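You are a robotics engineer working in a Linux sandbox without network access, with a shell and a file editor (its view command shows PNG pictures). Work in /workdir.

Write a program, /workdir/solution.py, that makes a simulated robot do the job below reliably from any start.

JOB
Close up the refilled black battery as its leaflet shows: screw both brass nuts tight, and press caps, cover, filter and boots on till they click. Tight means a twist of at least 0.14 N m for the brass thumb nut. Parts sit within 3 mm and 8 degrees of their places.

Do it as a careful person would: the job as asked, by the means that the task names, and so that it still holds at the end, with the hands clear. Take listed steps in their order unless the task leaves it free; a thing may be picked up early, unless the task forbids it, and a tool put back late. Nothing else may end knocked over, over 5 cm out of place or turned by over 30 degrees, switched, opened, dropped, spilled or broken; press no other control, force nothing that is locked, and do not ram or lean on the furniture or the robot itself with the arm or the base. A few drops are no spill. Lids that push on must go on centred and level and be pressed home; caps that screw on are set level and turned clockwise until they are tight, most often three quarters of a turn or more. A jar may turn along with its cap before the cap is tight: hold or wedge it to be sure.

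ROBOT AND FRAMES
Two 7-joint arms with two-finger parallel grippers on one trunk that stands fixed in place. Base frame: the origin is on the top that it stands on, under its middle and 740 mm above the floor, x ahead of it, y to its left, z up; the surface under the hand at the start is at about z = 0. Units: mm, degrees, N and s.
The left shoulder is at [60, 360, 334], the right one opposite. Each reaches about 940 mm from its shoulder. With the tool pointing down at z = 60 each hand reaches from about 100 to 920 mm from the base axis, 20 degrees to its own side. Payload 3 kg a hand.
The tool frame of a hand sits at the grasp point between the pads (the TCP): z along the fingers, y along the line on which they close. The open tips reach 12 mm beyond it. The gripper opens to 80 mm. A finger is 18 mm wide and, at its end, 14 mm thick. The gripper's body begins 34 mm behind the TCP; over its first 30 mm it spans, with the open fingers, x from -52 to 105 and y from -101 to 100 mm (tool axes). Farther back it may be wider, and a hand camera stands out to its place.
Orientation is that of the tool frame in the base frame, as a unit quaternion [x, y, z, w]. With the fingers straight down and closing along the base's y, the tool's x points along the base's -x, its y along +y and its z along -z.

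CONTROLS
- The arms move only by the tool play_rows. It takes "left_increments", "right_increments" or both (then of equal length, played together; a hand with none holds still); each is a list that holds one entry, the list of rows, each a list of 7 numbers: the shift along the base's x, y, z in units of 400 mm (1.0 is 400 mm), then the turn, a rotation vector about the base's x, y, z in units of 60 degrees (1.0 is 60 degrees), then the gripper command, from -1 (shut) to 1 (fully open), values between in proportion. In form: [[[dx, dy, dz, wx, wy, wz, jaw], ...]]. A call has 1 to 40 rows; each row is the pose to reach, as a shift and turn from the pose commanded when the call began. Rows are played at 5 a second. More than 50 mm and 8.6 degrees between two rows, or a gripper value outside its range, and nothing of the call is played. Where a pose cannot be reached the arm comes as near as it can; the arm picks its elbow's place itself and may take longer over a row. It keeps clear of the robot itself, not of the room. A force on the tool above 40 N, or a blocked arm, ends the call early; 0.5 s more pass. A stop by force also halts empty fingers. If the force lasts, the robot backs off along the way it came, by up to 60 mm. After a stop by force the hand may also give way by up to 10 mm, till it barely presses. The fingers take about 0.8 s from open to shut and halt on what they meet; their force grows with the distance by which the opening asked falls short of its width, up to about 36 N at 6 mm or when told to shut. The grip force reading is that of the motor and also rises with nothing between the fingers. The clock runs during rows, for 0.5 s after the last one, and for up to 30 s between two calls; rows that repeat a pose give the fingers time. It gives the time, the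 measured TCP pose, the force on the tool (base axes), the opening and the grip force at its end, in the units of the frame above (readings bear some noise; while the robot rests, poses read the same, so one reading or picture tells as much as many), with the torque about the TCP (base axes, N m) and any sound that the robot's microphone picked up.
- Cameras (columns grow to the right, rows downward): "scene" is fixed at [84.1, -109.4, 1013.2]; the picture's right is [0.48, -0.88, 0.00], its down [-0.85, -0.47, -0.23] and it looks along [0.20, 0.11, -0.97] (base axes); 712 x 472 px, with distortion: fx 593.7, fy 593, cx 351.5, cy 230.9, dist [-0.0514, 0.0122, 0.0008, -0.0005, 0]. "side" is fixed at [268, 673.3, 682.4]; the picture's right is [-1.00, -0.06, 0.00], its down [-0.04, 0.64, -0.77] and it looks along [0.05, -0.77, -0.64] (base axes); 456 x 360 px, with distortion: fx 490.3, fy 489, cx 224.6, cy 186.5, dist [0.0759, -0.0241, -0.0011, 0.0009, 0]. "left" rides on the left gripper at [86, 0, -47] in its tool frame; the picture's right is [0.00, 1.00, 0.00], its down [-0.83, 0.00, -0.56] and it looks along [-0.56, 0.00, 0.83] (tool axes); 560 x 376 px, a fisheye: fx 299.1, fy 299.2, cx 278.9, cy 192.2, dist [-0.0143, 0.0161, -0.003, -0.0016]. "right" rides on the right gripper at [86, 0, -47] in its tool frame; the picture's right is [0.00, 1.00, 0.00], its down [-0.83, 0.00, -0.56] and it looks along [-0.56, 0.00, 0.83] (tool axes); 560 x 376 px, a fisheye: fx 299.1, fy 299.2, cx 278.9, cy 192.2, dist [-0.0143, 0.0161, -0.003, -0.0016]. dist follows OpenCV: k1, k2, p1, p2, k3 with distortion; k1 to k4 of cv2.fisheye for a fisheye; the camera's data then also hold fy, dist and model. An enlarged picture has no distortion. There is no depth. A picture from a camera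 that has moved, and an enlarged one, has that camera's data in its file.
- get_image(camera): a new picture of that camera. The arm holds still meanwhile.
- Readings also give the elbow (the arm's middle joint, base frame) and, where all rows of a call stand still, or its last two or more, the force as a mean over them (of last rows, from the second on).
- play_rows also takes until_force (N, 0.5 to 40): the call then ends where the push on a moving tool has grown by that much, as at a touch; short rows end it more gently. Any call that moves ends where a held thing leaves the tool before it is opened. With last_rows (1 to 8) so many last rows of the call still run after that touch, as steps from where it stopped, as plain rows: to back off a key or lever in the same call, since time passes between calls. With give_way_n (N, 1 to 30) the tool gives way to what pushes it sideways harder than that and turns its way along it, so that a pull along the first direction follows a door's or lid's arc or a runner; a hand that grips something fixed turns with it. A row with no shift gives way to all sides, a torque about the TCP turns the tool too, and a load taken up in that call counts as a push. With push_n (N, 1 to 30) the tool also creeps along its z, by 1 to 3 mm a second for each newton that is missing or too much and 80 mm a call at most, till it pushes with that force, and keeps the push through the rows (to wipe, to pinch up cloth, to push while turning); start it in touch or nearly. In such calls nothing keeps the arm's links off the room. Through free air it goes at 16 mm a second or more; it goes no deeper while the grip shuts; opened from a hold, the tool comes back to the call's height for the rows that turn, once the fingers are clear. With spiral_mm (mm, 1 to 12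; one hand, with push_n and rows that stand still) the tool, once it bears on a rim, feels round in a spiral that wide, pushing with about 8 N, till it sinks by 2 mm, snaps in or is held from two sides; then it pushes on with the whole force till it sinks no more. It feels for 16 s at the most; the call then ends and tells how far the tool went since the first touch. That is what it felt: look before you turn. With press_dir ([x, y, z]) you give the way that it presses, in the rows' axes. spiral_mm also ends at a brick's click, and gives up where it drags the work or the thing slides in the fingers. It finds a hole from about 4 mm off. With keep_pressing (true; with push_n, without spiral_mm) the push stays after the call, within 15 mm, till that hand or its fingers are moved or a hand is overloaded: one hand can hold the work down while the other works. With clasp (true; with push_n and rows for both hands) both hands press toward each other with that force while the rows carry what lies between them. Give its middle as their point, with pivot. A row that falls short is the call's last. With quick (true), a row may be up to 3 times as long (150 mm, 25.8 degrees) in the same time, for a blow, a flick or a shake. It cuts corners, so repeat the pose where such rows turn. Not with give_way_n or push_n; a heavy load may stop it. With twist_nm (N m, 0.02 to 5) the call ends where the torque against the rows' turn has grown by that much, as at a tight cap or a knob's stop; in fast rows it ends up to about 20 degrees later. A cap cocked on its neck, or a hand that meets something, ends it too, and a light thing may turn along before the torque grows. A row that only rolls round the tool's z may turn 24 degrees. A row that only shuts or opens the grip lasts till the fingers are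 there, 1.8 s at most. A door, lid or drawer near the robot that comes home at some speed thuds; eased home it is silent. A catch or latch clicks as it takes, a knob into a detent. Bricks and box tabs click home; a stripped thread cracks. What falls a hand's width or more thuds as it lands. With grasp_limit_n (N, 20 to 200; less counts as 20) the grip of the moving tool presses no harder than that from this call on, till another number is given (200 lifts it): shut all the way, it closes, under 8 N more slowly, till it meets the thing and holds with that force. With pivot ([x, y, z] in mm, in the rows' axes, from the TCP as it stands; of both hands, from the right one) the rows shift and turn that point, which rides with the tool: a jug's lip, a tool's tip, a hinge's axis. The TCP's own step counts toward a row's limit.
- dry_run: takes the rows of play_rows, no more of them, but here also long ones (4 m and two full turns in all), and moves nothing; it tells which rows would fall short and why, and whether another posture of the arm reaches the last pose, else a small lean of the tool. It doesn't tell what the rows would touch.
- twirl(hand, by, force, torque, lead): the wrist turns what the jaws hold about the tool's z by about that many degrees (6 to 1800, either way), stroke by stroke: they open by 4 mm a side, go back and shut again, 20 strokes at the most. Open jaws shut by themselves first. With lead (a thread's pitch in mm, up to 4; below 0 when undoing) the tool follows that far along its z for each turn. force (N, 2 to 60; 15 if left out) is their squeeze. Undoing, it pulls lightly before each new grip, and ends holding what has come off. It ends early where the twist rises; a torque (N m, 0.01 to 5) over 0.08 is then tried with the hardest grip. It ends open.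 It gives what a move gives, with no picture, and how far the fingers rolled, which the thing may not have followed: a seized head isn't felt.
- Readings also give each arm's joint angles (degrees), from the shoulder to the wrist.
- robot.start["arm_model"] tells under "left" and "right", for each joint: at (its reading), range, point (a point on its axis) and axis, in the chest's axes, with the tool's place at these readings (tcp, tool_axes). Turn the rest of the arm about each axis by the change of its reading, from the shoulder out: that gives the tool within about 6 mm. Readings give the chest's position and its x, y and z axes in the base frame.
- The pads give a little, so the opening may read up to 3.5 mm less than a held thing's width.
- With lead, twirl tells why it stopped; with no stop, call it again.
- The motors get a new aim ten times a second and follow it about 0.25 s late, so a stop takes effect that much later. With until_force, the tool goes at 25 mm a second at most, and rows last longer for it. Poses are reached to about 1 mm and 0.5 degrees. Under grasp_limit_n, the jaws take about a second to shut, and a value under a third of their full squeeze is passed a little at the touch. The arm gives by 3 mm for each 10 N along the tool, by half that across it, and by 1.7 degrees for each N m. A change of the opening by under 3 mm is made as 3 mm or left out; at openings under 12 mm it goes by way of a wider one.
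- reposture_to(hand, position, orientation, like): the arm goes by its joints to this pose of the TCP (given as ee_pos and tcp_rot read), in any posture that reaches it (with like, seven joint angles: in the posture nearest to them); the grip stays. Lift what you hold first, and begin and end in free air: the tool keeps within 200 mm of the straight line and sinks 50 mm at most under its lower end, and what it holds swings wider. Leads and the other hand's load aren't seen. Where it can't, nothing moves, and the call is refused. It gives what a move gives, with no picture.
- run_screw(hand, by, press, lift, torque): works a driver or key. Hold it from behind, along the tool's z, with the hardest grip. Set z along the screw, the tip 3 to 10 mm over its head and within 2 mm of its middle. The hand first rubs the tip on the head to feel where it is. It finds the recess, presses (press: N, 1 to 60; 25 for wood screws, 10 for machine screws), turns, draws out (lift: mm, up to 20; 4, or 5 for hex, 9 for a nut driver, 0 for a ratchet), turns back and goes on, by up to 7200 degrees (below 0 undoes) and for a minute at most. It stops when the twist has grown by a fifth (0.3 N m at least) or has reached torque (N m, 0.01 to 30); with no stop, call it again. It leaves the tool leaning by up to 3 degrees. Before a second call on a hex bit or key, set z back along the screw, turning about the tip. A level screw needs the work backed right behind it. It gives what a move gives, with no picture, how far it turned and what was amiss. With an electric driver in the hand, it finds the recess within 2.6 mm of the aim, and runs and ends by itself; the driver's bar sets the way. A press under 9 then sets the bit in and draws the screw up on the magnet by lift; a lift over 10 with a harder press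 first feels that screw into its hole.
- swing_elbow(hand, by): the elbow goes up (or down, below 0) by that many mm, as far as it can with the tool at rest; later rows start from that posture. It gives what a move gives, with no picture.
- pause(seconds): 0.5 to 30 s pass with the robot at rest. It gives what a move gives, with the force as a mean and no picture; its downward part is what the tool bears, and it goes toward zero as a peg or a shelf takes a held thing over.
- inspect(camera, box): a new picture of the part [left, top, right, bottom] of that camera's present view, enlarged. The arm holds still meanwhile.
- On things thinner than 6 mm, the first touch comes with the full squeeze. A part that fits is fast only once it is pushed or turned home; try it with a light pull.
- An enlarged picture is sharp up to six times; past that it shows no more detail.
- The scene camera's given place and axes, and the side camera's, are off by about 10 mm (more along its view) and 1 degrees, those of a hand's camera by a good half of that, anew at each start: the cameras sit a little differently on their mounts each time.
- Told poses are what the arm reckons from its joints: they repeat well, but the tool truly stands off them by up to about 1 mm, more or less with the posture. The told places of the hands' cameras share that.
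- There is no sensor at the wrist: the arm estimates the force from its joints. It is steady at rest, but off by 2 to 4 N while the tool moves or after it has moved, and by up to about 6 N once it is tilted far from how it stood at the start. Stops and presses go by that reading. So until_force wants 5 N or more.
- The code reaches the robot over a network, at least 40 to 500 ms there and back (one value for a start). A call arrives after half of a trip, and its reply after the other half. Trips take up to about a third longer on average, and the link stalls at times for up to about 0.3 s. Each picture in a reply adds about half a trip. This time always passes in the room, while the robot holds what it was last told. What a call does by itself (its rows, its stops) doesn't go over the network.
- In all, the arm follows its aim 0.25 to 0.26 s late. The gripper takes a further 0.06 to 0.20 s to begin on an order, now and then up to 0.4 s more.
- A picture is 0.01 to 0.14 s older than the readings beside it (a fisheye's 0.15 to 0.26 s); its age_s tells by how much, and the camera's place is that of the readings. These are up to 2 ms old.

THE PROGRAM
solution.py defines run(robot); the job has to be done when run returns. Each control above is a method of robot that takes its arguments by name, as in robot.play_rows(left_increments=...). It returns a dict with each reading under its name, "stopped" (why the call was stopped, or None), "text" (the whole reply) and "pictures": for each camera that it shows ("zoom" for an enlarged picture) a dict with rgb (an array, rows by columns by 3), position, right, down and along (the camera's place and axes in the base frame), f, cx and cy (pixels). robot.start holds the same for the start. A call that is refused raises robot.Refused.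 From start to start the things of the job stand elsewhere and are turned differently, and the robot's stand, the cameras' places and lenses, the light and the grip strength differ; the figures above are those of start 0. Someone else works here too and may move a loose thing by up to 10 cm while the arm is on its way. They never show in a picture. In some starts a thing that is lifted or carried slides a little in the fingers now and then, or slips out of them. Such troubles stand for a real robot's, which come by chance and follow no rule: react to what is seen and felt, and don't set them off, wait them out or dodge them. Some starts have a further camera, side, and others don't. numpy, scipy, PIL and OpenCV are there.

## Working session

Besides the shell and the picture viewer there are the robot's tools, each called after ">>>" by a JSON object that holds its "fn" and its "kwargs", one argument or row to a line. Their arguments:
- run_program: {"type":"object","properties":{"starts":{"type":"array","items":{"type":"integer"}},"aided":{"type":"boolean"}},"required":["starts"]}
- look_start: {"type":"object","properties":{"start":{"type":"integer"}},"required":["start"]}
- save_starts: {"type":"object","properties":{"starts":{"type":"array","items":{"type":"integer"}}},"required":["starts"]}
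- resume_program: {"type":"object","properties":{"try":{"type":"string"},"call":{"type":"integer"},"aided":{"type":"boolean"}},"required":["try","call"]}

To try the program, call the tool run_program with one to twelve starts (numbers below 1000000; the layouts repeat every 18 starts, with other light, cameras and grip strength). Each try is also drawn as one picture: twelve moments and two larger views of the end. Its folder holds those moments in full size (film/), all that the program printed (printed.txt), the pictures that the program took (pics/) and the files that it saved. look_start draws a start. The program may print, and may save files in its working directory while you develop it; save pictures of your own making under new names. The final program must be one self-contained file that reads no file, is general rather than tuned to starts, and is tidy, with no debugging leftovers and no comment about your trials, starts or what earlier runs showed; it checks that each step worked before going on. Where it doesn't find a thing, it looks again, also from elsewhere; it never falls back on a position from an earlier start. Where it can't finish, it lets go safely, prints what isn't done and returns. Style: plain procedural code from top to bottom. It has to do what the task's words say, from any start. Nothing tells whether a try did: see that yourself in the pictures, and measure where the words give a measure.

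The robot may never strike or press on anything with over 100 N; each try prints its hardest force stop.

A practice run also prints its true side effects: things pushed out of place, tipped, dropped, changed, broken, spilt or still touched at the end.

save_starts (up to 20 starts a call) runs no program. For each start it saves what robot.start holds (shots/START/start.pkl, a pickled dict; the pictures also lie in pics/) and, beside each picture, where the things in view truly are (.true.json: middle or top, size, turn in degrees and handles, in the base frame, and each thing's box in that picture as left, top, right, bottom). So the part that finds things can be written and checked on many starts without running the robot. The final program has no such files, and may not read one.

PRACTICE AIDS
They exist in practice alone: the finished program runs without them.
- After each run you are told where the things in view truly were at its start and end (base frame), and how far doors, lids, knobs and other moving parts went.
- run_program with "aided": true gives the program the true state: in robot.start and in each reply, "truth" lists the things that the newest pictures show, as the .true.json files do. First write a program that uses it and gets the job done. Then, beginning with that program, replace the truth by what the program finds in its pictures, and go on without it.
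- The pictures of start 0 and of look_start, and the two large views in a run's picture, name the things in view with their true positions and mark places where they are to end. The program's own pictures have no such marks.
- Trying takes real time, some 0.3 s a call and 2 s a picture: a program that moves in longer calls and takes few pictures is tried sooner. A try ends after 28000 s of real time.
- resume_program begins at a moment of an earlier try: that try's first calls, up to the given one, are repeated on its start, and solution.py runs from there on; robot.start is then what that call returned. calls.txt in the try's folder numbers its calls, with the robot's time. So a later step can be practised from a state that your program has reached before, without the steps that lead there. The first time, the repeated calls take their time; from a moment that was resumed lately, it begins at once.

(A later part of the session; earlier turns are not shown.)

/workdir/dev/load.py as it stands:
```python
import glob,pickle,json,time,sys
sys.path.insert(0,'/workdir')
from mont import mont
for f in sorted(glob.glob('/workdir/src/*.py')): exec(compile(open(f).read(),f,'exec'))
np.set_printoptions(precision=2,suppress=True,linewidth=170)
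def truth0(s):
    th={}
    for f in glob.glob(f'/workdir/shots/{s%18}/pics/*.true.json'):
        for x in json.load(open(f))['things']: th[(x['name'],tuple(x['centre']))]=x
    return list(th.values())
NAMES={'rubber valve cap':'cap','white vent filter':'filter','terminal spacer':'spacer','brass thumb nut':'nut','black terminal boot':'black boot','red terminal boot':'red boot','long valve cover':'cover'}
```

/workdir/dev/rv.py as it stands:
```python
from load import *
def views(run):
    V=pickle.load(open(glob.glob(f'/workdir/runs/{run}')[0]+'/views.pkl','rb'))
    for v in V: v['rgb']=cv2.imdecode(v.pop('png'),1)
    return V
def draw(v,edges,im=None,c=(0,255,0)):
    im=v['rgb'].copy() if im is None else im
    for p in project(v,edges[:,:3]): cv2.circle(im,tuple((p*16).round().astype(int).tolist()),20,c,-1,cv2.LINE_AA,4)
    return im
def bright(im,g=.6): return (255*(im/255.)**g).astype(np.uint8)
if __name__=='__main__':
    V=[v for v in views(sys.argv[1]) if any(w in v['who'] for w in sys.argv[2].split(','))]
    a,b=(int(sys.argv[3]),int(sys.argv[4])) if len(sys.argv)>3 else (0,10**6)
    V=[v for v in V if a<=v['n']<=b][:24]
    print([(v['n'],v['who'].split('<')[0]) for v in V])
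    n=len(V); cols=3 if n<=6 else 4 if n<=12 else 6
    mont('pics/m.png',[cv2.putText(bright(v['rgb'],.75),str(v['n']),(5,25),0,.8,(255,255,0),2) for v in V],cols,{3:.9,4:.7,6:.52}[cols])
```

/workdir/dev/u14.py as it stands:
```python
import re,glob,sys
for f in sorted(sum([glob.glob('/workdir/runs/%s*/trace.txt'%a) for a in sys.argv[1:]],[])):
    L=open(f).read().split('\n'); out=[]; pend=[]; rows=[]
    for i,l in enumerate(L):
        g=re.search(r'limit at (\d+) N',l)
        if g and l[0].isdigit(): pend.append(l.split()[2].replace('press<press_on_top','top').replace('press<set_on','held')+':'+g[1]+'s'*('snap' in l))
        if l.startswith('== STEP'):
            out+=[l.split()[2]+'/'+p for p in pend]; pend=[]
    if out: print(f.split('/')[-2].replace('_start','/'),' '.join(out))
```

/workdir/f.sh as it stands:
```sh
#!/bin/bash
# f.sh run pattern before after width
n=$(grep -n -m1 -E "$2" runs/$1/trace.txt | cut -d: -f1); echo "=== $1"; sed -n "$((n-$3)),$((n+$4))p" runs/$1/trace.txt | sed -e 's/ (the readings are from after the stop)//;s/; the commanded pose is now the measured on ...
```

>>> {"fn": "run_program", "kwargs": {
  "starts": [145,159,161,162,163,164,165,166,167,168,169,170]
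}}

```text
start 145: the program ran to its end; ended at 1509 s after 810 calls; force stops 0; side effects: none; picture: runs/051_start145/film.png
truly, at the start (base frame, mm): refilled battery middle [228.0, -80.0, 58.0], turned -85.0 degrees; terminal spacer middle [120.0, -168.0, 5.0], turned -69.0 degrees; terminal spacer middle [91.0, 0.0, 5.0], turned 20.0 degrees; rubber valve cap middle [198.0, 122.0, 6.0], turned -62.0 degrees; rubber valve cap middle [440.0, 117.0, 6.0], turned -37.0 degrees; rubber valve cap middle [307.0, -129.0, 6.0], turned 129.0 degrees; rubber valve cap middle [142.0, 131.0, 6.0], turned 157.0 degrees; rubber valve cap middle [309.0, -69.0, 6.0], turned 167.0 degrees; rubber valve cap middle [60.0, -56.0, 6.0], turned 155.0 degrees; long valve cover middle [319.0, 234.0, 7.0], turned -80.0 degrees; white vent filter middle [259.0, 57.0, 9.0], turned 147.0 degrees; brass thumb nut middle [141.0, -66.0, 6.0], turned 107.0 degrees; brass thumb nut middle [297.0, -205.0, 6.0], turned -123.0 degrees; red terminal boot middle [21.0, -100.0, 15.0], turned 156.0 degrees; black terminal boot middle [334.0, -292.0, 15.0], turned 146.0 degrees; leaflet middle [555.0, -145.0, 133.0], turned -87.0 degrees
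truly, at the end (base frame, mm): refilled battery middle [228.0, -79.0, 58.0], turned -84.0 degrees; terminal spacer middle [265.0, -135.0, 98.0], turned -36.0 degrees; terminal spacer middle [251.0, -15.0, 98.0], turned 23.0 degrees; rubber valve cap middle [208.0, -69.0, 86.0], turned -96.0 degrees; rubber valve cap middle [216.0, -139.0, 86.0], turned -113.0 degrees; rubber valve cap middle [203.0, -22.0, 86.0], turned 127.0 degrees; rubber valve cap middle [211.0, -93.0, 86.0], turned 174.0 degrees; rubber valve cap middle [213.0, -116.0, 86.0], turned -99.0 degrees; long valve cover middle [210.0, -81.0, 87.0], turned -84.0 degrees; white vent filter middle [259.0, -75.0, 95.0], turned 165.0 degrees; brass thumb nut middle [265.0, -136.0, 108.0], turned -153.0 degrees; brass thumb nut middle [252.0, -15.0, 108.0], turned -151.0 degrees; red terminal boot middle [252.0, -15.0, 105.0], turned 104.0 degrees; black terminal boot middle [265.0, -136.0, 105.0], turned -151.0 degrees
cap: the arm fell short of its aim
nut: the nut slipped out of the fingers
The battery is closed up.

start 159: the program ran to its end; ended at 1655 s after 867 calls; force stops 0; side effects: none; picture: runs/051_start159/film.png
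truly, at the start (base frame, mm): refilled battery middle [136.0, 115.0, 58.0], turned 16.0 degrees; terminal spacer middle [421.0, -192.0, 5.0], turned -91.0 degrees; terminal spacer middle [238.0, -321.0, 5.0], turned -45.0 degrees; rubber valve cap middle [474.0, -46.0, 6.0], turned 66.0 degrees; rubber valve cap middle [245.0, -265.0, 6.0], turned -5.0 degrees; rubber valve cap middle [465.0, -162.0, 6.0], turned -15.0 degrees; rubber valve cap middle [379.0, -232.0, 6.0], turned -168.0 degrees; rubber valve cap middle [273.0, 85.0, 6.0], turned 23.0 degrees; rubber valve cap middle [180.0, 6.0, 6.0], turned -149.0 degrees; long valve cover middle [374.0, 131.0, 7.0], turned -64.0 degrees; white vent filter middle [255.0, -127.0, 9.0], turned 49.0 degrees; brass thumb nut middle [88.0, -97.0, 6.0], turned -127.0 degrees; brass thumb nut middle [310.0, -332.0, 6.0], turned 37.0 degrees; red terminal boot middle [355.0, -53.0, 15.0], turned 12.0 degrees; black terminal boot middle [425.0, -233.0, 15.0], turned -139.0 degrees; leaflet middle [623.0, -54.0, 133.0], turned -87.0 degrees
truly, at the end (base frame, mm): refilled battery middle [136.0, 115.0, 58.0], turned 15.0 degrees; terminal spacer middle [69.0, 128.0, 98.0], turned -27.0 degrees; terminal spacer middle [187.0, 160.0, 98.0], turned -75.0 degrees; rubber valve cap middle [107.0, 87.0, 86.0], turned -111.0 degrees; rubber valve cap middle [198.0, 112.0, 86.0], turned -144.0 degrees; rubber valve cap middle [84.0, 81.0, 86.0], turned 159.0 degrees; rubber valve cap middle [175.0, 106.0, 86.0], turned -174.0 degrees; rubber valve cap middle [152.0, 100.0, 86.0], turned 90.0 degrees; rubber valve cap middle [130.0, 94.0, 86.0], turned -61.0 degrees; long valve cover middle [141.0, 97.0, 87.0], turned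 15.0 degrees; white vent filter middle [128.0, 145.0, 95.0], turned 69.0 degrees; brass thumb nut middle [69.0, 128.0, 108.0], turned 24.0 degrees; brass thumb nut middle [187.0, 160.0, 108.0], turned -1.0 degrees; red terminal boot middle [69.0, 128.0, 105.0], turned 77.0 degrees; black terminal boot middle [187.0, 160.0, 105.0], turned -149.0 degrees
cap: the cap slipped out of the fingers
cap: the arm fell short of its aim
The battery is closed up.

start 161: the program ran to its end; ended at 1405 s after 759 calls; force stops 0; side effects: none; picture: runs/051_start161/film.png
truly, at the start (base frame, mm): refilled battery middle [274.0, -56.0, 58.0], turned 98.0 degrees; terminal spacer middle [390.0, -122.0, 5.0], turned -24.0 degrees; terminal spacer middle [432.0, -242.0, 5.0], turned 137.0 degrees; rubber valve cap middle [168.0, 148.0, 6.0], turned 142.0 degrees; rubber valve cap middle [216.0, 96.0, 6.0], turned 134.0 degrees; rubber valve cap middle [267.0, 238.0, 6.0], turned 150.0 degrees; rubber valve cap middle [215.0, 225.0, 6.0], turned 6.0 degrees; rubber valve cap middle [148.0, 4.0, 6.0], turned 18.0 degrees; rubber valve cap middle [194.0, -144.0, 6.0], turned 137.0 degrees; long valve cover middle [370.0, 184.0, 7.0], turned -79.0 degrees; white vent filter middle [316.0, -250.0, 9.0], turned 79.0 degrees; brass thumb nut middle [366.0, -84.0, 6.0], turned -3.0 degrees; brass thumb nut middle [394.0, -238.0, 6.0], turned -174.0 degrees; red terminal boot middle [323.0, -202.0, 15.0], turned -145.0 degrees; black terminal boot middle [94.0, -46.0, 15.0], turned -138.0 degrees; leaflet middle [604.0, 64.0, 133.0], turned -86.0 degrees
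truly, at the end (base frame, mm): refilled battery middle [272.0, -55.0, 58.0], turned 98.0 degrees; terminal spacer middle [251.0, -120.0, 98.0], turned 44.0 degrees; terminal spacer middle [234.0, 1.0, 98.0], turned 70.0 degrees; rubber valve cap middle [289.0, -41.0, 86.0], turned 112.0 degrees; rubber valve cap middle [296.0, -88.0, 86.0], turned 149.0 degrees; rubber valve cap middle [293.0, -64.0, 86.0], turned 169.0 degrees; rubber valve cap middle [286.0, -18.0, 86.0], turned -7.0 degrees; rubber valve cap middle [299.0, -111.0, 86.0], turned -16.0 degrees; rubber valve cap middle [282.0, 5.0, 86.0], turned 54.0 degrees; long valve cover middle [291.0, -53.0, 87.0], turned -82.0 degrees; white vent filter middle [241.0, -60.0, 96.0], turned 130.0 degrees; brass thumb nut middle [234.0, 1.0, 108.0], turned -123.0 degrees; brass thumb nut middle [251.0, -120.0, 108.0], turned -163.0 degrees; red terminal boot middle [251.0, -120.0, 105.0], turned -150.0 degrees; black terminal boot middle [234.0, 1.0, 105.0], turned -142.0 degrees
The battery is closed up.

start 162: the program ran to its end; ended at 5164 s after 2799 calls; force stops 3, the hardest at 75 N; side effects: none; picture: runs/051_start162/film.png
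truly, at the start (base frame, mm): refilled battery middle [305.0, 13.0, 58.0], turned 96.0 degrees; terminal spacer middle [248.0, -257.0, 5.0], turned -154.0 degrees; terminal spacer middle [325.0, -209.0, 5.0], turned -71.0 degrees; rubber valve cap middle [385.0, 208.0, 6.0], turned 132.0 degrees; rubber valve cap middle [204.0, 106.0, 6.0], turned -94.0 degrees; rubber valve cap middle [209.0, 1.0, 6.0], turned 18.0 degrees; rubber valve cap middle [216.0, 46.0, 6.0], turned 117.0 degrees; rubber valve cap middle [171.0, 117.0, 6.0], turned -31.0 degrees; rubber valve cap middle [159.0, 184.0, 6.0], turned -177.0 degrees; long valve cover middle [413.0, 69.0, 7.0], turned -100.0 degrees; white vent filter middle [110.0, 26.0, 9.0], turned -26.0 degrees; brass thumb nut middle [284.0, 141.0, 6.0], turned 70.0 degrees; brass thumb nut middle [359.0, -166.0, 6.0], turned -42.0 degrees; red terminal boot middle [171.0, 50.0, 15.0], turned 145.0 degrees; black terminal boot middle [349.0, -257.0, 15.0], turned -1.0 degrees; steel knurled nut middle [287.0, 468.0, 138.0], turned -78.0 degrees
truly, at the end (base frame, mm): refilled battery middle [304.0, 13.0, 58.0], turned 96.0 degrees; terminal spacer middle [248.0, -257.0, 5.0], turned -154.0 degrees; terminal spacer middle [325.0, -209.0, 5.0], turned -71.0 degrees; rubber valve cap middle [327.0, -20.0, 86.0], turned 125.0 degrees; rubber valve cap middle [322.0, 27.0, 86.0], turned 179.0 degrees; rubber valve cap middle [319.0, 50.0, 86.0], turned -15.0 degrees; rubber valve cap middle [317.0, 73.0, 86.0], turned 62.0 degrees; rubber valve cap middle [325.0, 3.0, 86.0], turned -119.0 degrees; rubber valve cap middle [330.0, -43.0, 86.0], turned 152.0 degrees; long valve cover middle [324.0, 11.0, 87.0], turned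 -84.0 degrees; white vent filter middle [110.0, 26.0, 9.0], turned -26.0 degrees; brass thumb nut middle [284.0, 141.0, 6.0], turned 70.0 degrees; brass thumb nut middle [359.0, -166.0, 6.0], turned -42.0 degrees; red terminal boot middle [171.0, 50.0, 15.0], turned 145.0 degrees; black terminal boot middle [349.0, -257.0, 15.0], turned -1.0 degrees
cover: stopped in row 1 (left hand): the force on the tool passed its limit at 75 N (the readings are from after the stop); the commanded pose is now the measured one
cover: the cover has not clicked
cover: the cover is not on its place
cover: no cover is to be seen
cover: no cover is to be seen
cover: no cover is to be seen
cover: no cover is to be seen
cover: no cover is to be seen
cover: no cover is to be seen
cover: no cover is to be seen
cover: no cover is to be seen
cover: no cover is to be seen
cover: no cover is to be seen
cover: no cover is to be seen
Not done: cover, filter, spacer, spacer, nut, nut, black boot, red boot

start 163: the program ran to its end; ended at 1365 s after 781 calls; force stops 0; side effects: none; picture: runs/051_start163/film.png
truly, at the start (base frame, mm): refilled battery middle [228.0, -80.0, 58.0], turned -85.0 degrees; terminal spacer middle [120.0, -168.0, 5.0], turned -69.0 degrees; terminal spacer middle [91.0, 0.0, 5.0], turned 20.0 degrees; rubber valve cap middle [198.0, 122.0, 6.0], turned -62.0 degrees; rubber valve cap middle [440.0, 117.0, 6.0], turned -37.0 degrees; rubber valve cap middle [307.0, -129.0, 6.0], turned 129.0 degrees; rubber valve cap middle [142.0, 131.0, 6.0], turned 157.0 degrees; rubber valve cap middle [309.0, -69.0, 6.0], turned 167.0 degrees; rubber valve cap middle [60.0, -56.0, 6.0], turned 155.0 degrees; long valve cover middle [319.0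, 234.0, 7.0], turned -80.0 degrees; white vent filter middle [259.0, 57.0, 9.0], turned 147.0 degrees; brass thumb nut middle [141.0, -66.0, 6.0], turned 107.0 degrees; brass thumb nut middle [297.0, -205.0, 6.0], turned -123.0 degrees; red terminal boot middle [21.0, -100.0, 15.0], turned 156.0 degrees; black terminal boot middle [334.0, -292.0, 15.0], turned 146.0 degrees; leaflet middle [555.0, -145.0, 133.0], turned -87.0 degrees
truly, at the end (base frame, mm): refilled battery middle [229.0, -80.0, 58.0], turned -85.0 degrees; terminal spacer middle [265.0, -138.0, 98.0], turned -38.0 degrees; terminal spacer middle [254.0, -16.0, 98.0], turned 17.0 degrees; rubber valve cap middle [207.0, -46.0, 86.0], turned -97.0 degrees; rubber valve cap middle [209.0, -70.0, 86.0], turned -103.0 degrees; rubber valve cap middle [215.0, -140.0, 86.0], turned 149.0 degrees; rubber valve cap middle [205.0, -23.0, 86.0], turned 127.0 degrees; rubber valve cap middle [211.0, -93.0, 86.0], turned 174.0 degrees; rubber valve cap middle [213.0, -116.0, 86.0], turned -103.0 degrees; long valve cover middle [210.0, -81.0, 87.0], turned -85.0 degrees; white vent filter middle [260.0, -77.0, 95.0], turned 170.0 degrees; brass thumb nut middle [264.0, -138.0, 108.0], turned 118.0 degrees; brass thumb nut middle [254.0, -16.0, 108.0], turned -159.0 degrees; red terminal boot middle [254.0, -16.0, 105.0], turned 103.0 degrees; black terminal boot middle [264.0, -138.0, 105.0], turned -114.0 degrees
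cap: the arm fell short of its aim
The battery is closed up.

start 164: the program ran to its end; ended at 1198 s after 718 calls; force stops 1, the hardest at 40 N; side effects: none; picture: runs/051_start164/film.png
truly, at the start (base frame, mm): refilled battery middle [152.0, -78.0, 58.0], turned 154.0 degrees; terminal spacer middle [186.0, 66.0, 5.0], turned 163.0 degrees; terminal spacer middle [340.0, -122.0, 5.0], turned -28.0 degrees; rubber valve cap middle [245.0, 35.0, 6.0], turned 8.0 degrees; rubber valve cap middle [226.0, -178.0, 6.0], turned -71.0 degrees; rubber valve cap middle [369.0, -70.0, 6.0], turned 38.0 degrees; rubber valve cap middle [-3.0, -198.0, 6.0], turned 154.0 degrees; rubber valve cap middle [382.0, 16.0, 6.0], turned -52.0 degrees; rubber valve cap middle [355.0, -238.0, 6.0], turned -14.0 degrees; long valve cover middle [331.0, 77.0, 7.0], turned -90.0 degrees; white vent filter middle [186.0, -298.0, 9.0], turned -85.0 degrees; brass thumb nut middle [290.0, -259.0, 6.0], turned 98.0 degrees; brass thumb nut middle [158.0, -250.0, 6.0], turned -143.0 degrees; red terminal boot middle [243.0, -244.0, 15.0], turned 106.0 degrees; black terminal boot middle [375.0, -293.0, 15.0], turned 41.0 degrees; leaflet middle [553.0, -54.0, 133.0], turned -86.0 degrees
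truly, at the end (base frame, mm): refilled battery middle [152.0, -79.0, 58.0], turned 154.0 degrees; terminal spacer middle [85.0, -78.0, 98.0], turned 110.0 degrees; terminal spacer middle [193.0, -132.0, 98.0], turned -23.0 degrees; rubber valve cap middle [192.0, -77.0, 86.0], turned 87.0 degrees; rubber valve cap middle [108.0, -36.0, 86.0], turned -117.0 degrees; rubber valve cap middle [171.0, -67.0, 86.0], turned -34.0 degrees; rubber valve cap middle [129.0, -46.0, 86.0], turned 45.0 degrees; rubber valve cap middle [150.0, -56.0, 86.0], turned -73.0 degrees; rubber valve cap middle [213.0, -88.0, 86.0], turned 70.0 degrees; long valve cover middle [161.0, -62.0, 87.0], turned -26.0 degrees; white vent filter middle [138.0, -106.0, 95.0], turned -84.0 degrees; brass thumb nut middle [194.0, -133.0, 108.0], turned -163.0 degrees; brass thumb nut middle [84.0, -78.0, 108.0], turned -113.0 degrees; red terminal boot middle [194.0, -133.0, 105.0], turned 159.0 degrees; black terminal boot middle [84.0, -78.0, 105.0], turned -18.0 degrees
nut: the arm fell short of its aim
The battery is closed up.

start 165: the program ran to its end; ended at 1662 s after 841 calls; force stops 1, the hardest at 47 N; side effects: none; picture: runs/051_start165/film.png
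truly, at the start (base frame, mm): refilled battery middle [214.0, -45.0, 58.0], turned 114.0 degrees; terminal spacer middle [114.0, -65.0, 5.0], turned -130.0 degrees; terminal spacer middle [94.0, -113.0, 5.0], turned -61.0 degrees; rubber valve cap middle [383.0, 111.0, 6.0], turned 177.0 degrees; rubber valve cap middle [410.0, -43.0, 6.0], turned 86.0 degrees; rubber valve cap middle [154.0, 152.0, 6.0], turned -132.0 degrees; rubber valve cap middle [60.0, -214.0, 6.0], turned 94.0 degrees; rubber valve cap middle [276.0, -201.0, 6.0], turned -174.0 degrees; rubber valve cap middle [384.0, -78.0, 6.0], turned -115.0 degrees; long valve cover middle [237.0, 161.0, 7.0], turned -96.0 degrees; white vent filter middle [364.0, -173.0, 9.0], turned 60.0 degrees; brass thumb nut middle [333.0, -303.0, 6.0], turned 86.0 degrees; brass thumb nut middle [329.0, -111.0, 6.0], turned -168.0 degrees; red terminal boot middle [320.0, -46.0, 15.0], turned 117.0 degrees; black terminal boot middle [114.0, -205.0, 15.0], turned 52.0 degrees; leaflet middle [544.0, -167.0, 133.0], turned -91.0 degrees
truly, at the end (base frame, mm): refilled battery middle [214.0, -45.0, 58.0], turned 114.0 degrees; terminal spacer middle [161.0, -2.0, 98.0], turned 5.0 degrees; terminal spacer middle [211.0, -113.0, 98.0], turned -147.0 degrees; rubber valve cap middle [255.0, -91.0, 86.0], turned -166.0 degrees; rubber valve cap middle [217.0, -5.0, 86.0], turned -173.0 degrees; rubber valve cap middle [226.0, -26.0, 86.0], turned -146.0 degrees; rubber valve cap middle [207.0, 16.0, 86.0], turned 164.0 degrees; rubber valve cap middle [245.0, -69.0, 86.0], turned -28.0 degrees; rubber valve cap middle [236.0, -48.0, 86.0], turned -148.0 degrees; long valve cover middle [231.0, -37.0, 87.0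], turned -66.0 degrees; white vent filter middle [185.0, -58.0, 95.0], turned -43.0 degrees; brass thumb nut middle [161.0, -2.0, 108.0], turned 53.0 degrees; brass thumb nut middle [211.0, -113.0, 108.0], turned -45.0 degrees; red terminal boot middle [211.0, -113.0, 105.0], turned -141.0 degrees; black terminal boot middle [161.0, -2.0, 105.0], turned -45.0 degrees
nut: the arm fell short of its aim
red boot: the red boot slipped out of the fingers
red boot: the red boot rests otherwise than it seemed from afar
red boot: the red boot rests otherwise than it seemed from afar
red boot: the fingers did not close on the red boot
The battery is closed up.

start 166: the program ran to its end; ended at 1225 s after 666 calls; force stops 0; side effects: none; picture: runs/051_start166/film.png
truly, at the start (base frame, mm): refilled battery middle [261.0, -30.0, 58.0], turned -101.0 degrees; terminal spacer middle [358.0, 87.0, 5.0], turned 176.0 degrees; terminal spacer middle [149.0, 8.0, 5.0], turned 50.0 degrees; rubber valve cap middle [398.0, 0.0, 6.0], turned 83.0 degrees; rubber valve cap middle [352.0, 181.0, 6.0], turned -33.0 degrees; rubber valve cap middle [398.0, 55.0, 6.0], turned 76.0 degrees; rubber valve cap middle [254.0, 138.0, 6.0], turned 163.0 degrees; rubber valve cap middle [210.0, 184.0, 6.0], turned -179.0 degrees; rubber valve cap middle [241.0, 261.0, 6.0], turned 127.0 degrees; long valve cover middle [126.0, 198.0, 7.0], turned 89.0 degrees; white vent filter middle [432.0, 18.0, 9.0], turned 64.0 degrees; brass thumb nut middle [348.0, -47.0, 6.0], turned -102.0 degrees; brass thumb nut middle [352.0, -185.0, 6.0], turned 35.0 degrees; red terminal boot middle [130.0, -148.0, 15.0], turned 163.0 degrees; black terminal boot middle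 [403.0, -64.0, 15.0], turned 16.0 degrees; leaflet middle [582.0, 510.0, 133.0], turned -90.0 degrees
truly, at the end (base frame, mm): refilled battery middle [261.0, -30.0, 58.0], turned -101.0 degrees; terminal spacer middle [302.0, 24.0, 98.0], turned 57.0 degrees; terminal spacer middle [279.0, -96.0, 98.0], turned 29.0 degrees; rubber valve cap middle [232.0, -84.0, 86.0], turned 120.0 degrees; rubber valve cap middle [249.0, 8.0, 86.0], turned -63.0 degrees; rubber valve cap middle [245.0, -15.0, 86.0], turned 5.0 degrees; rubber valve cap middle [240.0, -38.0, 86.0], turned 7.0 degrees; rubber valve cap middle [253.0, 31.0, 86.0], turned 130.0 degrees; rubber valve cap middle [236.0, -61.0, 86.0], turned 87.0 degrees; long valve cover middle [243.0, -26.0, 87.0], turned -101.0 degrees; white vent filter middle [292.0, -36.0, 95.0], turned 68.0 degrees; brass thumb nut middle [279.0, -95.0, 108.0], turned -76.0 degrees; brass thumb nut middle [302.0, 25.0, 108.0], turned 6.0 degrees; red terminal boot middle [302.0, 25.0, 105.0], turned 170.0 degrees; black terminal boot middle [279.0, -95.0, 105.0], turned 77.0 degrees
cover: the cover sits askew in the fingers
cover: the cover slipped out of the fingers
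The battery is closed up.

start 167: the program ran to its end; ended at 1176 s after 657 calls; force stops 0; side effects: none; picture: runs/051_start167/film.png
truly, at the start (base frame, mm): refilled battery middle [344.0, -103.0, 58.0], turned -1.0 degrees; terminal spacer middle [321.0, -319.0, 5.0], turned 10.0 degrees; terminal spacer middle [236.0, -38.0, 5.0], turned -133.0 degrees; rubber valve cap middle [289.0, 164.0, 6.0], turned -91.0 degrees; rubber valve cap middle [100.0, -98.0, 6.0], turned 177.0 degrees; rubber valve cap middle [311.0, 115.0, 6.0], turned -110.0 degrees; rubber valve cap middle [280.0, -217.0, 6.0], turned -90.0 degrees; rubber valve cap middle [114.0, -9.0, 6.0], turned 120.0 degrees; rubber valve cap middle [121.0, -56.0, 6.0], turned -162.0 degrees; long valve cover middle [401.0, 71.0, 7.0], turned -107.0 degrees; white vent filter middle [295.0, -254.0, 9.0], turned -36.0 degrees; brass thumb nut middle [245.0, -312.0, 6.0], turned 5.0 degrees; brass thumb nut middle [420.0, -312.0, 6.0], turned -57.0 degrees; red terminal boot middle [53.0, -148.0, 15.0], turned -148.0 degrees; black terminal boot middle [373.0, -207.0, 15.0], turned 43.0 degrees; leaflet middle [612.0, -217.0, 133.0], turned -86.0 degrees
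truly, at the end (base frame, mm): refilled battery middle [344.0, -102.0, 58.0], turned -1.0 degrees; terminal spacer middle [284.0, -72.0, 98.0], turned -79.0 degrees; terminal spacer middle [404.0, -73.0, 98.0], turned -47.0 degrees; rubber valve cap middle [402.0, -122.0, 86.0], turned 131.0 degrees; rubber valve cap middle [332.0, -121.0, 86.0], turned 84.0 degrees; rubber valve cap middle [285.0, -121.0, 86.0], turned -38.0 degrees; rubber valve cap middle [379.0, -122.0, 86.0], turned -17.0 degrees; rubber valve cap middle [308.0, -121.0, 86.0], turned 156.0 degrees; rubber valve cap middle [355.0, -121.0, 86.0], turned -180.0 degrees; long valve cover middle [343.0, -121.0, 87.0], turned 179.0 degrees; white vent filter middle [344.0, -71.0, 95.0], turned -29.0 degrees; brass thumb nut middle [405.0, -73.0, 108.0], turned 97.0 degrees; brass thumb nut middle [283.0, -72.0, 108.0], turned -123.0 degrees; red terminal boot middle [283.0, -72.0, 105.0], turned 158.0 degrees; black terminal boot middle [405.0, -73.0, 105.0], turned -67.0 degrees
The battery is closed up.

start 168: the program ran to its end; ended at 1100 s after 627 calls; force stops 0; side effects: none; picture: runs/051_start168/film.png
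truly, at the start (base frame, mm): refilled battery middle [323.0, 9.0, 58.0], turned 94.0 degrees; terminal spacer middle [220.0, 103.0, 5.0], turned -75.0 degrees; terminal spacer middle [414.0, 48.0, 5.0], turned -156.0 degrees; rubber valve cap middle [185.0, -53.0, 6.0], turned -152.0 degrees; rubber valve cap middle [258.0, 188.0, 6.0], turned -165.0 degrees; rubber valve cap middle [414.0, -19.0, 6.0], turned -170.0 degrees; rubber valve cap middle [349.0, -125.0, 6.0], turned 113.0 degrees; rubber valve cap middle [260.0, 229.0, 6.0], turned -25.0 degrees; rubber valve cap middle [226.0, 184.0, 6.0], turned 84.0 degrees; long valve cover middle [405.0, 200.0, 7.0], turned -98.0 degrees; white vent filter middle [146.0, -130.0, 9.0], turned -132.0 degrees; brass thumb nut middle [462.0, 87.0, 6.0], turned -145.0 degrees; brass thumb nut middle [235.0, -168.0, 6.0], turned 104.0 degrees; red terminal boot middle [171.0, -4.0, 15.0], turned 0.0 degrees; black terminal boot middle [226.0, -28.0, 15.0], turned 165.0 degrees; leaflet middle [609.0, -69.0, 133.0], turned -84.0 degrees
truly, at the end (base frame, mm): refilled battery middle [322.0, 9.0, 58.0], turned 94.0 degrees; terminal spacer middle [297.0, -54.0, 98.0], turned -55.0 degrees; terminal spacer middle [289.0, 68.0, 98.0], turned 140.0 degrees; rubber valve cap middle [339.0, 46.0, 86.0], turned -119.0 degrees; rubber valve cap middle [342.0, -1.0, 86.0], turned 151.0 degrees; rubber valve cap middle [337.0, 69.0, 86.0], turned -139.0 degrees; rubber valve cap middle [341.0, 22.0, 86.0], turned 121.0 degrees; rubber valve cap middle [345.0, -48.0, 86.0], turned -45.0 degrees; rubber valve cap middle [344.0, -25.0, 86.0], turned -6.0 degrees; long valve cover middle [341.0, 10.0, 87.0], turned -86.0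 degrees; white vent filter middle [292.0, 7.0, 96.0], turned -172.0 degrees; brass thumb nut middle [288.0, 68.0, 108.0], turned 127.0 degrees; brass thumb nut middle [297.0, -54.0, 108.0], turned 80.0 degrees; red terminal boot middle [297.0, -54.0, 105.0], turned -68.0 degrees; black terminal boot middle [288.0, 68.0, 105.0], turned 169.0 degrees
The battery is closed up.

start 169: the program ran to its end; ended at 1553 s after 829 calls; force stops 1, the hardest at 50 N; side effects: none; picture: runs/051_start169/film.png
truly, at the start (base frame, mm): refilled battery middle [170.0, 28.0, 58.0], turned -24.0 degrees; terminal spacer middle [133.0, 134.0, 5.0], turned -17.0 degrees; terminal spacer middle [265.0, -196.0, 5.0], turned -15.0 degrees; rubber valve cap middle [397.0, -68.0, 6.0], turned -90.0 degrees; rubber valve cap middle [220.0, 271.0, 6.0], turned -47.0 degrees; rubber valve cap middle [61.0, 175.0, 6.0], turned -20.0 degrees; rubber valve cap middle [304.0, 201.0, 6.0], turned 53.0 degrees; rubber valve cap middle [327.0, 28.0, 6.0], turned 138.0 degrees; rubber valve cap middle [331.0, -23.0, 6.0], turned 64.0 degrees; long valve cover middle [407.0, 229.0, 7.0], turned -110.0 degrees; white vent filter middle [186.0, -111.0, 9.0], turned -123.0 degrees; brass thumb nut middle [470.0, -202.0, 6.0], turned -23.0 degrees; brass thumb nut middle [328.0, 159.0, 6.0], turned 34.0 degrees; red terminal boot middle [343.0, -129.0, 15.0], turned -88.0 degrees; black terminal boot middle [289.0, -141.0, 15.0], turned 150.0 degrees; leaflet middle [621.0, 46.0, 133.0], turned -89.0 degrees
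truly, at the end (base frame, mm): refilled battery middle [170.0, 29.0, 58.0], turned -24.0 degrees; terminal spacer middle [127.0, 82.0, 98.0], turned -168.0 degrees; rubber valve cap middle [108.0, 36.0, 86.0], turned -16.0 degrees; rubber valve cap middle [215.0, -13.0, 86.0], turned -17.0 degrees; rubber valve cap middle [172.0, 7.0, 86.0], turned -135.0 degrees; rubber valve cap middle [130.0, 26.0, 86.0], turned 95.0 degrees; rubber valve cap middle [194.0, -3.0, 86.0], turned 6.0 degrees; rubber valve cap middle [151.0, 17.0, 86.0], turned 92.0 degrees; long valve cover middle [162.0, 12.0, 87.0], turned -24.0 degrees; white vent filter middle [182.0, 57.0, 95.0], turned -126.0 degrees; brass thumb nut middle [238.0, 31.0, 108.0], turned 0.0 degrees; brass thumb nut middle [127.0, 82.0, 108.0], turned 34.0 degrees; red terminal boot middle [127.0, 82.0, 105.0], turned -45.0 degrees; black terminal boot middle [238.0, 31.0, 105.0], turned 115.0 degrees
cap: the cap slipped out of the fingers
cap: the cap slipped out of the fingers
cap: the cap is no longer where it was seen
The battery is closed up.

start 170: the program ran to its end; ended at 1808 s after 984 calls; force stops 0; side effects: none; picture: runs/051_start170/film.png
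truly, at the start (base frame, mm): refilled battery middle [56.0, 160.0, 58.0], turned -121.0 degrees; terminal spacer middle [288.0, 265.0, 5.0], turned 55.0 degrees; terminal spacer middle [342.0, 361.0, 5.0], turned -16.0 degrees; rubber valve cap middle [336.0, 104.0, 6.0], turned -174.0 degrees; rubber valve cap middle [165.0, 442.0, 6.0], turned 67.0 degrees; rubber valve cap middle [73.0, 517.0, 6.0], turned 160.0 degrees; rubber valve cap middle [284.0, 332.0, 6.0], turned -35.0 degrees; rubber valve cap middle [214.0, 104.0, 6.0], turned -48.0 degrees; rubber valve cap middle [221.0, 342.0, 6.0], turned 88.0 degrees; long valve cover middle [253.0, 472.0, 7.0], turned 90.0 degrees; white vent filter middle [224.0, 300.0, 9.0], turned 163.0 degrees; brass thumb nut middle [340.0, 402.0, 6.0], turned 33.0 degrees; brass thumb nut middle [325.0, 8.0, 6.0], turned -133.0 degrees; red terminal boot middle [382.0, 122.0, 15.0], turned 83.0 degrees; black terminal boot middle [117.0, 24.0, 15.0], turned 57.0 degrees; leaflet middle [539.0, 177.0, 133.0], turned -91.0 degrees
truly, at the end (base frame, mm): refilled battery middle [57.0, 160.0, 58.0], turned -121.0 degrees; terminal spacer middle [114.0, 196.0, 98.0], turned 22.0 degrees; terminal spacer middle [51.0, 92.0, 98.0], turned 160.0 degrees; rubber valve cap middle [59.0, 200.0, 86.0], turned -163.0 degrees; rubber valve cap middle [10.0, 119.0, 86.0], turned 170.0 degrees; rubber valve cap middle [22.0, 139.0, 86.0], turned 136.0 degrees; rubber valve cap middle [47.0, 179.0, 86.0], turned -108.0 degrees; rubber valve cap middle [71.0, 220.0, 86.0], turned -132.0 degrees; rubber valve cap middle [34.0, 159.0, 86.0], turned 21.0 degrees; long valve cover middle [40.0, 169.0, 87.0], turned -121.0 degrees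; white vent filter middle [83.0, 144.0, 95.0], turned -179.0 degrees; brass thumb nut middle [51.0, 92.0, 108.0], turned 129.0 degrees; brass thumb nut middle [114.0, 196.0, 108.0], turned -172.0 degrees; red terminal boot middle [114.0, 196.0, 105.0], turned 150.0 degrees; black terminal boot middle [51.0, 92.0, 105.0], turned 139.0 degrees
nut: the nut is not tight
The battery is closed up.
```

```bash
cd /workdir && python3 dev/u14.py 051; python3 dev/u12.py 051 | grep -v prevw; ./f.sh 051_start162 'limit at 75' 36 16 150; python3 dev/rv.py 051_start162 sight,measure_hold,seen_above 280 440
```

```text
051/162 cover/press_on_top:75 cover/top:52 cover/top:40
051/164 black/held:40s
051/165 cap/top:47s
051/169 cap/top:50s
('single', 'F', 1.5) {'ok': 3}
('single', 'F', 2.0) {'ok': 12, 'carry': 2}
('single', 'F', 2.5) {'ok': 50, 'lift': 1}
('single', 'F', 3.0) {'ok': 21}
('single', 'F', 3.5) {'ok': 3}
('single', 'F', 4.0) {'ok': 1}
=== 051_start162
354 550.5 pick_up  l [373.9,169.4,18.0] F [-0.1,-0.5,0.4] w 43.0 34.7  
355 552.1 pick_up  l [373.8,169.5,58.1] F [-1.7,1.6,-2.5] w 43.0 34.3  
357 556.4 travel<go_over_seat  l [321.8,14.5,157.2] F [1.5,0.1,-1.7] w 43.0 34.8  
  chose (1.2,'left',[321.0,14.0,97.0,-84.0,0.0],[-14,-2,68,150,4,31,-34])
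359 560.2 go_any_way<sight_battery  l [366.7,19.8,172.3] F [-0.8,-0.1,-2.1] w 43.0 34.9  
  battery [304.34  13.65  -0.48  96.55] 0.94 209
361 561.8 bring_in  l [323.3,15.3,172.3] F [0.5,2.0,-0.8] w 43.0 34.8  
362 564.6 bring_in  l [322.7,15.8,131.3] F [0.0,1.3,1.2] w 43.0 34.6  
   measure_hold<bring_in [-0.  -0.1 -0.5] 0.56
   measure_hold<bring_in [-0.  -0.1 -0.5] 0.56
   measure_hold<bring_in [-0.  -0.1 -0.5] 0.56
364 566.8 bring_in  l [322.7,15.6,117.0] F [-2.4,1.4,1.7] w 43.0 34.5  
365 571.0 bring_in  l [323.5,14.8,100.5] F [-3.2,0.9,2.2] w 43.0 34.7  stopped in row 19: TOUCH
366 572.3 bring_in  l [323.9,14.4,99.1] F [-1.6,0.9,1.9] w 43.0 35.2  stopped in row 4: TOUCH
367 573.3 set_on  l [323.9,14.4,99.1] F [-1.7,0.6,0.7] w 43.3 21.6  
368 575.6 press  l [324.1,13.5,97.8] F [-2.1,1.0,3.1] w 43.5 21.8  stopped in row 9: TOUCH
369 577.9 press  l [324.1,13.8,98.7] F [-1.2,-1.4,0.4] w 43.5 21.8  stopped in row 9: TOUCH
370 581.2 press  l [324.3,13.8,97.7] F [-0.1,-1.8,1.2] w 43.5 22.5  stopped in row 13: TOUCH
371 582.3 let_go  l [324.0,14.9,97.7] F [0.4,-0.5,0.4] w 47.5 0.2  
373 583.6 press_on_top  l [324.0,14.4,131.4] F [-0.8,-0.9,0.0] w 47.5 0.0  
374 585.0 press_on_top  l [324.0,14.4,131.4] F [-0.7,-0.9,0.0] w 0.0 24.8  
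375 587.2 press_on_top  l [322.9,15.4,110.7] F [-1.8,0.2,-0.1] w 0.0 24.1  
376 589.8 press_on_top  l [322.8,15.6,107.2] F [-1.9,-1.1,0.2] w 0.0 24.4  stopped in row 10: TOUCH
377 592.8 press<press_on_top  l [322.7,15.1,107.0] F [-0.2,-0.1,-0.5] w 0.0 25.0  stopped in row 12: TOUCH
379 594.5 press_on_top  l [322.4,14.3,131.0] F [0.4,0.5,-1.1] w 0.0 0.1  
381 595.7 press_on_top  l [322.4,14.3,131.0] F [0.5,0.5,-1.2] w 0.0 0.0  
382 596.7 press_on_top  l [322.4,14.3,131.0] F [0.5,0.4,-1.1] w 0.0 0.0  
383 600.9 press_on_top  l [328.0,-29.1,111.8] F [-1.4,-0.4,0.4] w 0.0 0.1  
384 604.0 press_on_top  l [328.2,-29.4,107.0] F [-1.0,-0.2,0.9] w 0.0 0.1  stopped in row 13: TOUCH
385 607.3 press<press_on_top  l [328.0,-29.4,107.0] F [-0.8,-0.1,1.1] w 0.0 0.1  stopped in row 14: TOUCH
387 608.5 press_on_top  l [327.6,-29.9,130.6] F [-0.4,1.5,-1.3] w 0.0 0.0  
389 609.7 press_on_top  l [327.8,-29.9,130.6] F [-0.4,1.5,-1.3] w 0.0 0.1  
390 610.8 press_on_top  l [327.8,-29.9,130.6] F [-0.4,1.5,-1.3] w 0.0 0.1  
391 617.4 press_on_top  l [317.8,60.3,110.9] F [0.3,0.1,-0.3] w 0.0 0.2  
392 620.1 press_on_top  l [317.7,60.1,107.2] F [0.5,0.6,-0.7] w 0.0 0.0  stopped in row 11: TOUCH
393 622.1 press<press_on_top  l [317.7,59.8,107.7] F [-0.5,0.3,0.8] w 0.0 0.1  stopped in row 7: TOUCH
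395 622.9 press_on_top  l [317.6,60.1,107.1] F [-0.2,0.3,2.1] w 0.0 0.1  stopped in row 1: LIMIT 75 N
!! cover: stopped in row 1: LIMIT 75 N
397 624.5 recover  l [317.3,60.2,169.5] F [-2.2,0.4,-3.2] w 0.0 0.0  
399 628.2 travel<go_over_seat  l [323.0,15.2,158.6] F [-2.8,0.6,-0.4] w 0.0 0.1  
400 629.4 travel<go_over_seat  l [323.0,15.3,158.6] F [-2.8,0.7,-0.3] w 0.0 0.0  
  chose (1.2,'left',[323.0,16.0,98.0,-83.0,0.0],[-26,-6,81,150,11,32,-39])
402 633.2 go_any_way<sight_battery  l [367.6,20.8,173.2] F [-1.4,1.5,-0.1] w 0.0 0.0  
  battery [303.51  13.35  -0.1   96.53] 0.9 234
404 635.3   l [367.6,21.1,173.1] F [-1.1,1.6,0.1] w 52.5 0.0  
   seen_above_home [ 0.7  0.1 -1.2] 0.6
406 637.0 press_on_top  l [367.6,21.2,173.0] F [-1.0,1.7,0.0] w 0.0 18.1  
407 642.1 press_on_top  l [322.6,15.4,111.5] F [0.3,-1.7,0.1] w 0.0 17.6  
408 645.1 press_on_top  l [322.5,15.2,107.1] F [-0.8,0.1,1.6] w 0.0 17.8  
409 647.9 press<press_on_top  l [322.0,15.1,106.9] F [-7.4,9.6,26.2] w 0.0 17.2  stopped in row 11: TOUCH
411 649.2 press_on_top  l [322.0,15.3,131.1] F [0.6,-0.6,-0.2] w 0.0 17.5  
413 650.4 press_on_top  l [322.0,15.3,131.0] F [0.5,-0.6,-0.3] w 0.0 17.6  
414 651.4 press_on_top  l [322.1,15.3,131.0] F [0.5,-0.6,-0.2] w 0.0 17.4  
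[(282, 'sight_battery'), (285, 'measure_hold'), (350, 'sight'), (360, 'sight_battery'), (363, 'measure_hold'), (403, 'sight_battery'), (405, 'seen_above_home')]
```

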